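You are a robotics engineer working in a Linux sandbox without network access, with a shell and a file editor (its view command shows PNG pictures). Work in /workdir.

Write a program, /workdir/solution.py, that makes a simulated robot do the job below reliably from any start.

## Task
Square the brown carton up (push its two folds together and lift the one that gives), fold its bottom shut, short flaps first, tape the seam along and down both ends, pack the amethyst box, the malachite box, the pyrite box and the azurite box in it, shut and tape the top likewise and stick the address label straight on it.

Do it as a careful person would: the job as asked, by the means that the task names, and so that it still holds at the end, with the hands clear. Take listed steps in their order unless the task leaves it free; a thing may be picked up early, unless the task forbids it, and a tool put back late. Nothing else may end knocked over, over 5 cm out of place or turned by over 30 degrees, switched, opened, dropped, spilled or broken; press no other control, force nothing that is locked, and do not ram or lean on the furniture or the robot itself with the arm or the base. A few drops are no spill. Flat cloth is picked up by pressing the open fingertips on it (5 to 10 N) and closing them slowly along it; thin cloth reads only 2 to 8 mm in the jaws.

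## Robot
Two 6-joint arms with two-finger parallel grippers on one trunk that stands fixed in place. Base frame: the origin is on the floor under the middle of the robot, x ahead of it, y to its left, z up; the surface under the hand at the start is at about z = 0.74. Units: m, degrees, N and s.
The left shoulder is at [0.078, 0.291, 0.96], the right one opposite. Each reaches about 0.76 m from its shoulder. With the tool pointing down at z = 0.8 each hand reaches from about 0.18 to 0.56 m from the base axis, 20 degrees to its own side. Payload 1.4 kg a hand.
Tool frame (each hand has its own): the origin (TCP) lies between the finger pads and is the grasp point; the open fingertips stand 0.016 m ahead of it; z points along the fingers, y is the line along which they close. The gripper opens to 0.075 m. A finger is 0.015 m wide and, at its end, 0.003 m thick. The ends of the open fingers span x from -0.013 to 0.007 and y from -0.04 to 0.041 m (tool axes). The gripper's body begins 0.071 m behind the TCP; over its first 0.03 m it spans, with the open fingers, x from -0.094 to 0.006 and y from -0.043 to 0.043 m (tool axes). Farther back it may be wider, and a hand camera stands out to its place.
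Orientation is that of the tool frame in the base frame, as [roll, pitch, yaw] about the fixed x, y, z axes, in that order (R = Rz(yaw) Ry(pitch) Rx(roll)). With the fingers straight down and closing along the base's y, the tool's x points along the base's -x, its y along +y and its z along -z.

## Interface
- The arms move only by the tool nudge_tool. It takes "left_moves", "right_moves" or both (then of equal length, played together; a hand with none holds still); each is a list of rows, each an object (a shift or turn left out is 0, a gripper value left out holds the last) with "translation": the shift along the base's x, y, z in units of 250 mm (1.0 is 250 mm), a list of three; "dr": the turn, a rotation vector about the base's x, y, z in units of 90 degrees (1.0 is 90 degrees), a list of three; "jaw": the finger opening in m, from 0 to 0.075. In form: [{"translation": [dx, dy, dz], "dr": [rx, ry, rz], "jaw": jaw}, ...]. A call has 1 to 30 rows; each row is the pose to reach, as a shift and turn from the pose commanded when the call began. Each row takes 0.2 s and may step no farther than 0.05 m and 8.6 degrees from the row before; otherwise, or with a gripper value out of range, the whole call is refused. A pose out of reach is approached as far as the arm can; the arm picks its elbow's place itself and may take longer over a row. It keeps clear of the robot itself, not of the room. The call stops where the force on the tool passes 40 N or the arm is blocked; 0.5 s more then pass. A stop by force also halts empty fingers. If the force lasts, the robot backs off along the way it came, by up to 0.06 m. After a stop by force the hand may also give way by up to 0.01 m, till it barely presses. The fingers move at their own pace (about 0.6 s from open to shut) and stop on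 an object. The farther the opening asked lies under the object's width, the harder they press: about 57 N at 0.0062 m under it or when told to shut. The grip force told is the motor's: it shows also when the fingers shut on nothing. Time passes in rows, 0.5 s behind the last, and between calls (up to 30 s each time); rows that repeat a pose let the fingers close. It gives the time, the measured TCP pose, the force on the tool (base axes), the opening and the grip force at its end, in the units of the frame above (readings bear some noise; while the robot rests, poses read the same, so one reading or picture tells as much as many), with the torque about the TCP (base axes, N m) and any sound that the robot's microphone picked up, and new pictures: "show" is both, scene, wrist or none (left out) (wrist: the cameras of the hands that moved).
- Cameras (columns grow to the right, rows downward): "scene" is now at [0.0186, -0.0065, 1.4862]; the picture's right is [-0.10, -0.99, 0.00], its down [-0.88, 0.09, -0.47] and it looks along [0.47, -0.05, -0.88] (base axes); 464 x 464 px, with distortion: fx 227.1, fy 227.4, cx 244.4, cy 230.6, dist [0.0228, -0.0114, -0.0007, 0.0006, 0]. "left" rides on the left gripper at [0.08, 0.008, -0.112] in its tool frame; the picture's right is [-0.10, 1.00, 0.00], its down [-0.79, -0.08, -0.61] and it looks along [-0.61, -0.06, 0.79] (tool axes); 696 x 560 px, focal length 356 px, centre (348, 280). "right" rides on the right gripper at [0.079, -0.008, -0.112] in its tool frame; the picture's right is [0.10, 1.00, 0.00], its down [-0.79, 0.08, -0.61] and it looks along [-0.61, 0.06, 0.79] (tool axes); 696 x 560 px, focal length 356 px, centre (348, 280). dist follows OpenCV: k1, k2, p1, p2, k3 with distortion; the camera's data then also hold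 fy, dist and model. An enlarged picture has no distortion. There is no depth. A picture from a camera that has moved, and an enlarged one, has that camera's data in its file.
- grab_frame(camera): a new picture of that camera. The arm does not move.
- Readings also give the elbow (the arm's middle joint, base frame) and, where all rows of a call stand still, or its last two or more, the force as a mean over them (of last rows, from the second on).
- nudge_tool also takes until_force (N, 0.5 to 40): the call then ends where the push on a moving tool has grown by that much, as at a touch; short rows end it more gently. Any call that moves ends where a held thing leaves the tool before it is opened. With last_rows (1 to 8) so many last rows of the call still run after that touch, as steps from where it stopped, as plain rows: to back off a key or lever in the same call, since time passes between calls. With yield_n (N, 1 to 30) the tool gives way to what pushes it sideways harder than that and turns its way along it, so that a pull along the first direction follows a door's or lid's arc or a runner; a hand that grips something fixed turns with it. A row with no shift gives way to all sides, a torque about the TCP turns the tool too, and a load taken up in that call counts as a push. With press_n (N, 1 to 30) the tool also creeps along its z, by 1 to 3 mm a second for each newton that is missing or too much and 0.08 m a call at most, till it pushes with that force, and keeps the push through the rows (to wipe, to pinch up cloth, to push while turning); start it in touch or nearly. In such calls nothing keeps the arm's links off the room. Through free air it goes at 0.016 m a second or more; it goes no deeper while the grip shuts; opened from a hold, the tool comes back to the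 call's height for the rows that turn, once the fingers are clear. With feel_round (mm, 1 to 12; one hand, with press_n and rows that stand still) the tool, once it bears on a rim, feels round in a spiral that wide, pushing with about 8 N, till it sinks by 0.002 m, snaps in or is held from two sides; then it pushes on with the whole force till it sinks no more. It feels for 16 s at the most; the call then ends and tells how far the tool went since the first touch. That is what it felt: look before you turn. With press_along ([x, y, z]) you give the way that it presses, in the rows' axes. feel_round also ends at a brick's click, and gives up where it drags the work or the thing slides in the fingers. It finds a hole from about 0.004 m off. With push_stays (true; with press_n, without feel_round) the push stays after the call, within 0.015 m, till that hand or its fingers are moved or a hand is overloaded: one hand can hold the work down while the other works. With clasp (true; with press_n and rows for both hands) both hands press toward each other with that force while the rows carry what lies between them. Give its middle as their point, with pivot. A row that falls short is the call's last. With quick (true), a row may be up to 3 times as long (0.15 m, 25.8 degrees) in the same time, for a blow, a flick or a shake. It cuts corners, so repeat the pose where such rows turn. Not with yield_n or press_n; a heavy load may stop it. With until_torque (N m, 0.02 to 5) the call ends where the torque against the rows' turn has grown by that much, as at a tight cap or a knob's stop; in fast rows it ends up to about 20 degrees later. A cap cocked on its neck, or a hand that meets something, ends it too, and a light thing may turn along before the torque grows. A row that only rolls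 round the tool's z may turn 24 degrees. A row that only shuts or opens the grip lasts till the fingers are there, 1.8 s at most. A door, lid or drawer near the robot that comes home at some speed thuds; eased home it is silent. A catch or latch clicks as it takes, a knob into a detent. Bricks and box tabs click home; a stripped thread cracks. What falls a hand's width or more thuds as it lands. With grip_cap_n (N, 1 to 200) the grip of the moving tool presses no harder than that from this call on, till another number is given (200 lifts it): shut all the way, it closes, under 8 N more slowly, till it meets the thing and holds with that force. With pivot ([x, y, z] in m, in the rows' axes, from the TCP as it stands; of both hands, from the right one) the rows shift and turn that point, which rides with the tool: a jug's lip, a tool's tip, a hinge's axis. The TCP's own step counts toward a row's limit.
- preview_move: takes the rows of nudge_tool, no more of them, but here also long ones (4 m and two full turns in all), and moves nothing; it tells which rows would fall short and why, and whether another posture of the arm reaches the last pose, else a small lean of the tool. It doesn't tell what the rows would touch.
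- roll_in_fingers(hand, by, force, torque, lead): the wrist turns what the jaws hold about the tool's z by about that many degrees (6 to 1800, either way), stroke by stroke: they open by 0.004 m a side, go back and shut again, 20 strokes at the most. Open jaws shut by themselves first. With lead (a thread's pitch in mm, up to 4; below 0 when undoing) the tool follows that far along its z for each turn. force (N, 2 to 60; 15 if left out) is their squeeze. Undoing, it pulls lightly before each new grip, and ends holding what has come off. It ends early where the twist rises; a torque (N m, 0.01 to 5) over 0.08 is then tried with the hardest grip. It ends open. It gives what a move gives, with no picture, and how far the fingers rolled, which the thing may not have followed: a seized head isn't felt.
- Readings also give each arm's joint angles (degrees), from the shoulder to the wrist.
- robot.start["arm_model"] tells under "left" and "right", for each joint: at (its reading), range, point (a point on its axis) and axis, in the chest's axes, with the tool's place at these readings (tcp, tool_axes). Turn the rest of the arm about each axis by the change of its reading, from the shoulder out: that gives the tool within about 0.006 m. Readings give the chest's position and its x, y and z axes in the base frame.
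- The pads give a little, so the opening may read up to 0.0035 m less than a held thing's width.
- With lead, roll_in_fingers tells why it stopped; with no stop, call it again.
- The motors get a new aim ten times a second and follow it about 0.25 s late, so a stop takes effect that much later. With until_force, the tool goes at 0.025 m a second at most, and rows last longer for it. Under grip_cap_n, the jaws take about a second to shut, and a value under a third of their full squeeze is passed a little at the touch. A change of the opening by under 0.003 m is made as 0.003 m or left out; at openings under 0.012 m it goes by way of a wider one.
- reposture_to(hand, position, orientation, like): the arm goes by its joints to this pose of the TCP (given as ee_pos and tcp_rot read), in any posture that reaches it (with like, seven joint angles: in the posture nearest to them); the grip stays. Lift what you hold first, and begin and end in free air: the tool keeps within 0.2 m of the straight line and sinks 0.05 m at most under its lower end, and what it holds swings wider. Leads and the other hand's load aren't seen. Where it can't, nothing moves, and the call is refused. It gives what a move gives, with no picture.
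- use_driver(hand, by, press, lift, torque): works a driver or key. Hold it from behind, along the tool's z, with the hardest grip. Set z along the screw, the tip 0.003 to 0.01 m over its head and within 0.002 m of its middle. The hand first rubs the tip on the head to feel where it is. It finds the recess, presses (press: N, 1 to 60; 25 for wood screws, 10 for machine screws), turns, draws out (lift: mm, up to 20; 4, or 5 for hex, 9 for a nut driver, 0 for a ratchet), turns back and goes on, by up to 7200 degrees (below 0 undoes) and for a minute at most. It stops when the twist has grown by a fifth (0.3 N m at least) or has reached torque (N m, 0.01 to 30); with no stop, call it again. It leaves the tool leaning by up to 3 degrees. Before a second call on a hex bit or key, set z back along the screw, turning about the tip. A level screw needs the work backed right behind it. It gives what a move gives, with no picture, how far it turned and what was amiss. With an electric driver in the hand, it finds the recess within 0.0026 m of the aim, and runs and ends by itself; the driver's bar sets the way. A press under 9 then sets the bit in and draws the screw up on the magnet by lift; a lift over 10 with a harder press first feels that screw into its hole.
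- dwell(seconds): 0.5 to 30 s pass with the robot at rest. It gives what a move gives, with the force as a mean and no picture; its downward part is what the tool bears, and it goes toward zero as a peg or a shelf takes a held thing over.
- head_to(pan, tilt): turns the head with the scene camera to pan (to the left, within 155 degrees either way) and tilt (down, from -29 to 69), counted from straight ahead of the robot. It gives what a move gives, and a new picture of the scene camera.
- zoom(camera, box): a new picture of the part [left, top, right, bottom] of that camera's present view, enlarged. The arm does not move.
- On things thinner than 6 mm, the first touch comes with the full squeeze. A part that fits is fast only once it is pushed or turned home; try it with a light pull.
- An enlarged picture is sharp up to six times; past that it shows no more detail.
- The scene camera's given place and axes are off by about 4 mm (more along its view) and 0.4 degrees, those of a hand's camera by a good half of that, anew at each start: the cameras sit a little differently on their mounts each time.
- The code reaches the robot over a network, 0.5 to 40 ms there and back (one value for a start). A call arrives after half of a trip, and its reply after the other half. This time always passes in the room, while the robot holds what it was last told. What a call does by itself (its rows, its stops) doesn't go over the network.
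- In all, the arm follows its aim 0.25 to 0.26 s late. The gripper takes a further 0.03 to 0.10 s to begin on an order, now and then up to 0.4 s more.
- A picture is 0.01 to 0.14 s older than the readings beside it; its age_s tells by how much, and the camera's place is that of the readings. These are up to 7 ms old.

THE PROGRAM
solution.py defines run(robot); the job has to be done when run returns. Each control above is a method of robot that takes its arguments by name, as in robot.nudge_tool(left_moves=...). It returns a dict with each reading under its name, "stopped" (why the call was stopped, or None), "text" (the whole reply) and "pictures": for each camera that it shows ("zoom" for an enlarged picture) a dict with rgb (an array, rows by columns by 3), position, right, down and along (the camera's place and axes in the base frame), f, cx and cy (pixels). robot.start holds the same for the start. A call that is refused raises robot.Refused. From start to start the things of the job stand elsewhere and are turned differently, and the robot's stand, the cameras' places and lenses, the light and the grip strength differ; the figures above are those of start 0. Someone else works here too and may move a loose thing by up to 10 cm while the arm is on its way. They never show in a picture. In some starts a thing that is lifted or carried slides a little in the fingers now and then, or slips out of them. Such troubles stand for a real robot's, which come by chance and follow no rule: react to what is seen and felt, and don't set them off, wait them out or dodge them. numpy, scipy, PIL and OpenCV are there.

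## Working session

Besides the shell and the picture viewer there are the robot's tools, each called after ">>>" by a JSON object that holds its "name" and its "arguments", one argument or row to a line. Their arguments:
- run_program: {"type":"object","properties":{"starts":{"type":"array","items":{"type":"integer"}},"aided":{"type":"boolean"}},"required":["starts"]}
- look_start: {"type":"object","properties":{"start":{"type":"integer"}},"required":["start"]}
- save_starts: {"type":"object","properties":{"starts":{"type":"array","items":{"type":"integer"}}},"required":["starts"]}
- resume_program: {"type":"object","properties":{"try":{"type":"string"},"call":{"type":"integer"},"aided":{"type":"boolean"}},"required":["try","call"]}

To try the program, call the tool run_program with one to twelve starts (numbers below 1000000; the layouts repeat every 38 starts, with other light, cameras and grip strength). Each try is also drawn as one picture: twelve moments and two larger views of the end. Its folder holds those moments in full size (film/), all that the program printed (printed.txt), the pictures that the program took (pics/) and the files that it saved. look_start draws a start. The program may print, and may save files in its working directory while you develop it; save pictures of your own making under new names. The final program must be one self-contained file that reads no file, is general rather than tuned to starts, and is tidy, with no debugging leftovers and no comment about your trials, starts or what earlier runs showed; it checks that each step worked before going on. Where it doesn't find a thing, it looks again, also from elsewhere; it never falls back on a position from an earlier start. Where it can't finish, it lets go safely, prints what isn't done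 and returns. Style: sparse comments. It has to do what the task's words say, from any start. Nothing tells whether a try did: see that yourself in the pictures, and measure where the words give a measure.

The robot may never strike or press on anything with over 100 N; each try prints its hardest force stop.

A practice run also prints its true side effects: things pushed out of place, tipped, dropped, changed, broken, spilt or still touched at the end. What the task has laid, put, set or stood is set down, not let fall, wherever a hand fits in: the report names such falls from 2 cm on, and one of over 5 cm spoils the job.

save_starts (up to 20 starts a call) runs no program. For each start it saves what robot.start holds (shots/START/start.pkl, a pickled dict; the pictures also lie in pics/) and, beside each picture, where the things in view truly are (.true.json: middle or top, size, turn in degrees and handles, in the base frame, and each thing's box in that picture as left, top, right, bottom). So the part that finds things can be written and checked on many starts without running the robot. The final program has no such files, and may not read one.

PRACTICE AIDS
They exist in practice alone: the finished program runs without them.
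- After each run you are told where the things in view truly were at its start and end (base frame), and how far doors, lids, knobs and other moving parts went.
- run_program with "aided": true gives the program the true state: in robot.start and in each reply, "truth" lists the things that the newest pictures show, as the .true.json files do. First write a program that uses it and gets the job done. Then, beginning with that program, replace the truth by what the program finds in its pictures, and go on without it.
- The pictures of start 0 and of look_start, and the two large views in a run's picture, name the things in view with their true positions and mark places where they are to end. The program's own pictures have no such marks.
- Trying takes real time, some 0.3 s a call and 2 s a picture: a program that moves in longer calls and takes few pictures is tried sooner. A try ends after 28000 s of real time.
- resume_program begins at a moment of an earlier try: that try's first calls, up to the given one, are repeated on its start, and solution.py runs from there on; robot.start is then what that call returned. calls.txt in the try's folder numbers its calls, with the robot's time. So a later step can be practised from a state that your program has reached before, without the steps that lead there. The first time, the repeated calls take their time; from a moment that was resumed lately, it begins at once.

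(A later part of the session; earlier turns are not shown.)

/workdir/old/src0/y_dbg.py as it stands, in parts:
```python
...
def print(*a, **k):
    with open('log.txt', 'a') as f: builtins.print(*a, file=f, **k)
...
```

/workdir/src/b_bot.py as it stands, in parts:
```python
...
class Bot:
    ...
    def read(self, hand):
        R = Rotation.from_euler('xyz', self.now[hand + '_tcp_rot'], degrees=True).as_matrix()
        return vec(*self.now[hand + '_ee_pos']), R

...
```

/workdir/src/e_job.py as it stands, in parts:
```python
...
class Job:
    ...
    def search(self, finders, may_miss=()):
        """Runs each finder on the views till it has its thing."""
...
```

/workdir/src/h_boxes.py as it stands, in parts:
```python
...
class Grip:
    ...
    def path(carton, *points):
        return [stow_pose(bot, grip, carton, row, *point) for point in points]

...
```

View /tmp/m2.png

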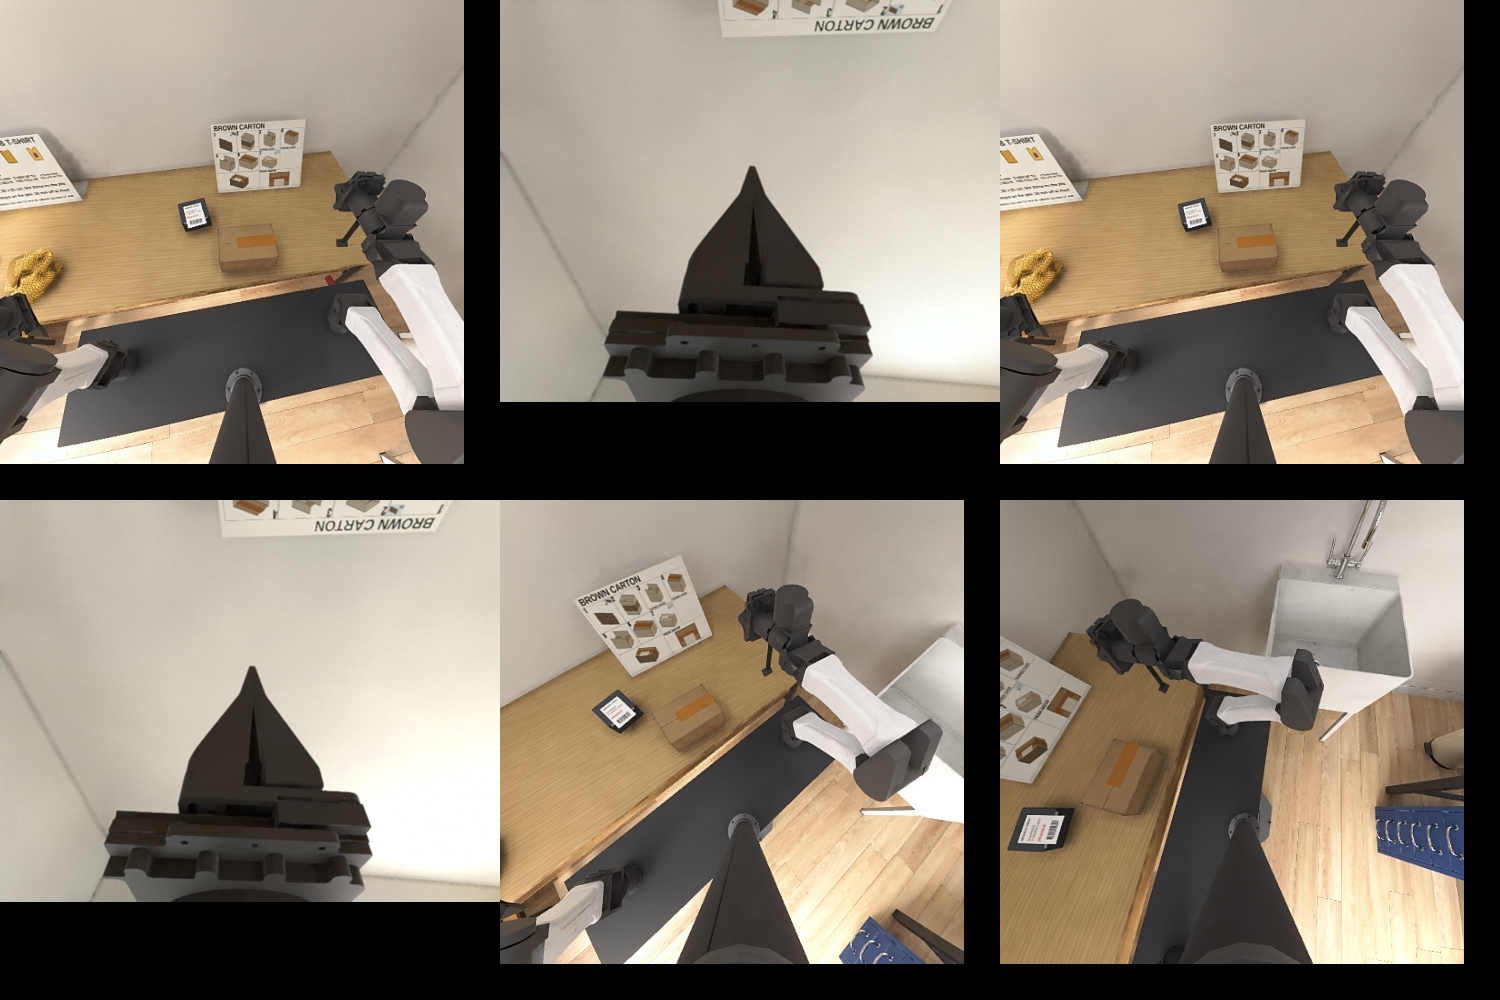

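```bash
cd /workdir && python3 - <<'E'
import glob,re,os
rows=[];n=0
for d in sorted(glob.glob('runs/*_start*'),key=lambda s:int(os.path.basename(s).split('_')[0])):
    r=int(os.path.basename(d).split('_')[0])
    if r<70: continue
    t=''
    for f in ('log.txt','printed.txt'):
        if os.path.exists(d+'/'+f): t+=open(d+'/'+f).read()
    n+=1
    L=t.splitlines()
    mv=open(d+'/moves.txt').read().splitlines() if os.path.exists(d+'/moves.txt') else []
    hits=[i for i,l in enumerate(L) if 'left the tool' in l and 'right hand' in l]
    sl=[m for p,m in zip(mv,mv[1:]) if re.search(r'r\[[^\]]*\] e\[[^\]]*\] w[0-9] ',m) and re.search('gun|stroke|bias|bring|set_on',m) and re.search(r'r\[[^\]]*\] e\[[^\]]*\] w(1[6-9]|2\d) ',p)]
    if hits and (sl or not mv):
        lost='not found: tape gun' in t
        print(os.path.basename(d),len(hits),'LOST' if lost else 'ok',[ (m.split()[1][:22],(re.search(r'R\[[^\]]*\]',m) or [''])[0]) for m in sl] or [L[i][:60] for i in hits], [l.strip()[:44] for l in L if l.strip().startswith('lies') and 'flat' not in l][:1])
print(n)
E
grep -n "spot" src/e_job.py src/f_open.py src/g_flaps.py | head -30; grep -n "^ROLL\|ROLLER =\|ROLLER,\|HANDLE" src/c_things.py | head
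```

```text
092_start8 1 ok [('stroke<tape_end', 'R[133 31 8]')] []
093_start33 1 ok [('travel<travel<stroke<t', 'R[141 86 65]')] []
096_start9 1 ok [('bring<stroke<tape_end', 'R[129 38 0]')] []
096_start6 1 LOST [('travel<travel<stroke<t', 'R[208 31 73]')] []
096_start5 1 LOST [('travel<travel<stroke<t', 'R[152 175 128]')] []
096_start17 1 LOST [('travel<travel<stroke<t', 'R[168 34 101]')] []
103_start6 1 ok [('carry_gun<stroke<tape_', 'R[206 36 -74]')] ['lies flipped [325 -448] 81 G[325 -437 767]y8']
104_start6 2 ok [('stroke<tape_end', 'R[131 23 30]'), ('carry_gun<put_gun<tape', 'R[158 72 -66]')] ['lies flipped [325 -448] 82 G[324 -437 767]y8']
105_start22 1 ok [('carry_gun<stroke<tape_', 'R[189 35 -70]')] ['lies flipped [497 -528] 153 G[492 -526 767]y']
108_start23 2 ok [('stroke<tape_end', 'R[202 33 104]'), ('carry_gun<put_gun<tape', 'R[283 125 -11]')] ['lies flipped [256 -458] 110 G[265 -456 767]y']
108_start27 1 LOST [('stroke<tape_end', 'R[211 30 82]')] []
109_start60 1 ok [('carry_gun<put_gun<move', '')] []
109_start47 5 ok [('carry_gun<stroke<tape_', 'R[165 51 -63]'), ('carry_gun<put_gun<tape', 'R[237 200 -54]'), ('carry_gun<stroke<tape_', 'R[164 68 8]'), ('carry_gun<put_gun<tape', 'R[165 58 3]')] ['lies roller up [502 -382] 169 G[500 -386 792']
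109_start68 1 ok [('bring<stroke<tape_end', 'R[116 40 11]')] []
119_start157 1 ok [('carry_gun<put_gun<tape', 'R[229 231 -55]')] []
119_start153 1 ok [('stroke<tape_end', 'R[173 41 66]')] []
119_start184 1 ok [('carry_gun<put_gun<tape', 'R[167 59 3]')] ['lies roller up [437 -425] 92 G[429 -427 789]']
119_start179 2 ok [('carry_gun<put_gun<tape', 'R[266 249 -67]'), ('carry_gun<put_gun<tape', 'R[160 62 9]')] []
119_start171 1 ok [('carry_gun<put_gun<tape', 'R[328 209 -77]')] []
119_start150 1 ok [('carry_gun<stroke<tape_', 'R[159 39 -67]')] ['lies roller up [519 -332] 172 G[520 -335 789']
120_start171 2 ok [('carry_gun<put_gun<tape', 'R[321 187 3]'), ('carry_gun<stroke<tape_', 'R[366 200 -13]')] []
120_start191 3 ok [('carry_gun<put_gun<tape', 'R[163 61 -42]'), ('carry_gun<put_gun<tape', 'R[162 67 -49]'), ('stroke<tape_end', 'R[176 31 70]')] ['lies flipped [356 -441] 115 G[346 -437 767]y']
120_start194 2 ok [('stroke<tape_end', 'R[130 18 26]'), ('carry_gun<put_gun<tape', 'R[262 230 2]')] ['lies roller up [482 -513] 111 G[487 -520 789']
122_start243 1 ok ['tape one end (bottom): a move ended early: stopped in row 24'] []
122_start242 1 ok ['tape the other end (bottom): a move ended early: stopped in '] []
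122_start228 2 ok ['tape one end (top): a move ended early: stopped in row 1 (ri', 'tape the other end (top): a move ended early: stopped in row'] []
122_start233 1 ok ['tape the other end (top): a move ended early: stopped in row'] []
122_start237 1 LOST ['tape one end (bottom): a move ended early: stopped in row 13'] []
123_start237 1 ok ['stopped in row 13 (right hand): the held thing left the tool'] []
124_start287 1 ok [('stroke<tape_end', 'R[200 28 84]')] []
124_start297 2 ok [('carry_gun<put_gun<tape', 'R[149 177 -57]'), ('carry_gun<put_gun<tape', 'R[164 93 10]')] []
127_start326 2 ok [('carry_gun<stroke<tape_', 'R[158 106 10]'), ('carry_gun<stroke<tape_', 'R[167 49 2]')] ['lies roller up [586 -333] -179']
127_start451 3 ok [('carry_gun<put_gun<tape', 'R[260 240 -60]'), ('carry_gun<stroke<tape_', 'R[200 188 18]')] []
127_start328 2 ok [('carry_gun<put_gun<tape', 'R[259 137 -3]'), ('carry_gun<stroke<tape_', 'R[216 34 -8]')] ['lies roller up [417 -474] 99 G[421 -478 789]']
127_start338 1 ok [('carry_gun<put_gun<move', '')] []
127_start322 1 ok [('carry_gun<stroke<tape_', 'R[171 84 -64]')] []
127_start319 1 ok [('carry_gun<put_gun<tape', 'R[214 185 12]')] []
127_start339 2 ok [('carry_gun<put_gun<tape', 'R[166 181 -61]'), ('stroke<tape_end', 'R[120 7 8]')] []
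130_start460 1 ok [('carry_gun<put_gun<move', '')] []
130_start469 1 ok [('carry_gun<stroke<tape_', 'R[199 34 -2]')] []
131_start468 1 LOST ['tape one end (top): a move ended early: stopped in row 14 (r'] []
131_start473 2 ok ['square the carton up: a move ended early: stopped in row 8 (', 'tape the other end (bottom): a move ended early: stopped in '] []
132_start468 2 ok ['stopped in row 14 (right hand): the held thing left the tool', 'stopped in row 14 (right hand): the held thing left the tool'] []
263
src/e_job.py:14:        self.camera = self.carton = self.label = self.gun = self.gun_home = self.gun_from = self.gun_grip = self.spot = None
src/e_job.py:67:        if self.spot is not None:
src/e_job.py:175:    job.spot = work_spot(job)
src/e_job.py:182:        job.travel({h: bot.pose(h, job.spot + vec(x, y * s - 0.03, 0.815), down(0, 0, -35 * s), 0) for h, s in SIDE.items()})
src/e_job.py:200:def work_spot(job):
src/f_open.py:60:    ideal = job.spot + vec(0.02, -0.03 - 0.07 * side, 0)
src/f_open.py:86:    spots = {h: vec(-0.03, 0.085 * s, TABLE + 0.013) for h, s in SIDE.items()}
src/f_open.py:91:            P, way = carton.place(spots[h]) + UP * up, there.place(spots[h]) - flat.place(spots[h])
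src/f_open.py:269:        raising = max((Raising(lying, replace(there, centre=job.spot - EY * aside), aslant) for aslant in (-45, -51, -57)),
src/f_open.py:283:    nearest = max(job.spot[0] + 0.015, job.table_from + inset)
src/f_open.py:286:        return (best_raising(job, lying).cost(job) + 20 * apart(lying.centre, job.spot + EX * 0.025)
src/f_open.py:288:    return min((replace(job.carton, centre=vec(nearest + x, job.spot[1] + y, 0), yaw=0, skew=0, stance='lying')
src/f_open.py:398:    """Slides the standing carton back to the work spot, and square, where it has drifted."""
src/f_open.py:401:        if not job.carton.differs(Thing(job.spot, yaw), 0.018, within) and -5 < skew < 12:
src/f_open.py:404:        slide(job, replace(job.carton, centre=job.spot, yaw=yaw, skew=0), askew)
src/f_open.py:433:    there = level(job.spot, M[2])
src/f_open.py:437:    job.expect(replace(job.carton, centre=job.spot, yaw=2))
src/g_flaps.py:85:        straighten(job, max(range(-20, 21, 5), key=lambda yaw: best_pinches(job, replace(job.carton, centre=job.spot, yaw=yaw))[0]), 3)
10:ROLL, ROLLER, HANDLE = vec(0.037, 0.0075, 0), vec(0.142, -0.051, 0), vec(-0.093, -0.017, 0)
11:ROLLER_RADIUS = 0.0115
121:        return self.tilted(block(HANDLE, (0.12, 0.022, 0.026), 0))
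```

```bash
cd /workdir && sed -n 196,215p src/e_job.py; sed -n 395,440p src/f_open.py; for r in 096_start6 096_start5 096_start17 108_start27 093_start33 108_start23 119_start153 120_start191 124_start287; do echo $r $(grep -h -o "spot \[.*edge [0-9.]*" runs/$r/log.txt); done; echo; grep -h -o "spot \[.*edge [0-9.]*" runs/12[4790]_*/log.txt runs/119_*/log.txt | awk '{gsub(/[\[\]]/,""); print $2, $5*1000, $2-$5*1000}' | sort -k3 -n | uniq -c | tr '\n' ';'; echo $((237%38)) $((468%38))
```

```text
def distance(P, thing):
    return gap(level(P, TABLE + 0.006)[None], 0, [(c, half + UP, R) for c, half, R in thing.blocks()])


def work_spot(job):
    """Where the carton can stand and turn, within reach of both arms and with few boxes in the way."""
    def cost(P):
        return (sum(distance(P, box) < 0.15 for box in job.boxes.values()) + 5 * abs(P[0] - 0.37) + 2 * abs(P[1] + 0.07)
                + 100 * max(0, apart(P, (0.06, 0.3)) - 0.52) + 300 * max(0, job.table_from + 0.085 - P[0])
                + 300 * max(0, 0.16 - distance(P, job.label)) + 100 * max(0, 0.15 - distance(P, job.gun)))
    return min((vec(x, y, 0) for x in np.arange(0.34, 0.475, 0.01) for y in np.arange(-0.17, 0.005, 0.01)), key=cost)


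def straighten(job, yaw=0.0, within=7.0):
    """Slides the standing carton back to the work spot, and square, where it has drifted."""
    for _ in range(3):
        skew = job.carton.skew
        if not job.carton.differs(Thing(job.spot, yaw), 0.018, within) and -5 < skew < 12:
            return
        askew = EX * (0.018 if skew < -3 else 0.005 * (job.carton.stance == 'bottom up' and skew < 6))
        slide(job, replace(job.carton, centre=job.spot, yaw=yaw, skew=0), askew)


def cheeks(bot, M, yaw, force=0.0, out=0.0):
    """Closed fingertips on both long walls, for any yaw from 0 to -180."""
    def through(*values):
        return np.interp(-yaw, (0, 90, 180), values)
    more = max(0, M[0] - 0.39) * 250
    axes = {'left': down(through(0, -10, 0), through(22, 18, 25 + more), through(-33, -35, -47)),
            'right': down(0, through(5 + more, 10, 22), 33)}
    return {h: bot.pose(h, M - heading(yaw) * SIDE[h] * (WIDTH / 2 + 0.008 + out) - UP * 0.018, axes[h], 0,
                        force=heading(yaw) * SIDE[h] * force) for h in HANDS}


def turn_round(job):
    """Turns the shut carton till its taped end is on the left."""
    bot = job.bot

    def taped_yaw(likely):
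        """The yaw at which the taped end is the right one; the likelier of the two where both ends look alike."""
        pic, ends = job.see_carton(), np.array([0.07, 0.08, 0.09, 0.1])
        carton = replace(job.carton, yaw=likely + wrap(job.carton.yaw - likely, 180))
        print('   ends', np.round(seam_tint(pic, carton, -ends), 2), np.round(seam_tint(pic, carton, ends), 2))
        return carton.yaw - 180 * (seam_tint(pic, carton, -ends).sum() > seam_tint(pic, carton, ends).sum() + 0.15)
    yaw = wrap(taped_yaw(0) + 90) - 90 if job.attempt else job.carton.yaw
    if yaw < -140:
        return straighten(job)
    job.hover(lambda: cheeks(bot, job.carton.at(), yaw + wrap(job.carton.yaw - yaw, 180), out=0.025), 0.045)
    M, yaw = job.carton.at(), yaw + wrap(job.carton.yaw - yaw, 180)
    there = level(job.spot, M[2])
    bot.go(cheeks(bot, M, yaw, out=0.025))
    bot.settle(*HANDS)
    job.carton = replace(job.carton, yaw=90)
    job.expect(replace(job.carton, centre=job.spot, yaw=2))
    bot.go(cheeks(bot, M, yaw), cheeks(bot, M, yaw, 3), step=0.012)
    bot.go(*[cheeks(bot, M + (there - M) * t, yaw + (-196 - yaw) * t, 3) for t in np.linspace(0, 1, 30)[1:]], turn=7)
    free = cheeks(bot, there, -196, out=0.02)
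096_start6 spot [360 -120] edge 0.15
096_start5 spot [370 -110] edge 0.25
096_start17 spot [370 -70] edge 0.2
108_start27 spot [370 -70] edge 0.25
093_start33 spot [400 -70] edge 0.31
108_start23 spot [370 -70] edge 0.18
119_start153 spot [370 -80] edge 0.25
120_start191 spot [370 -90] edge 0.26
124_start287 spot [390 -110] edge 0.31

      1 390 310 80;      5 390 300 90;      2 400 310 90;      1 440 350 90;      1 350 250 100;      2 360 260 100;      4 370 260 110;     15 370 250 120;      2 340 200 140;      1 350 210 140;      1 370 230 140;      2 350 190 160;      1 370 210 160;      5 370 200 170;      4 370 190 180;      1 370 150 220;9 12
```

```bash
cd /workdir && cmp solution.py old/final_c.py && echo same; ls runs | grep -E "start(538|539|547|550|554|556|559|561|563|564|566|569)$"
```

```text
same
```

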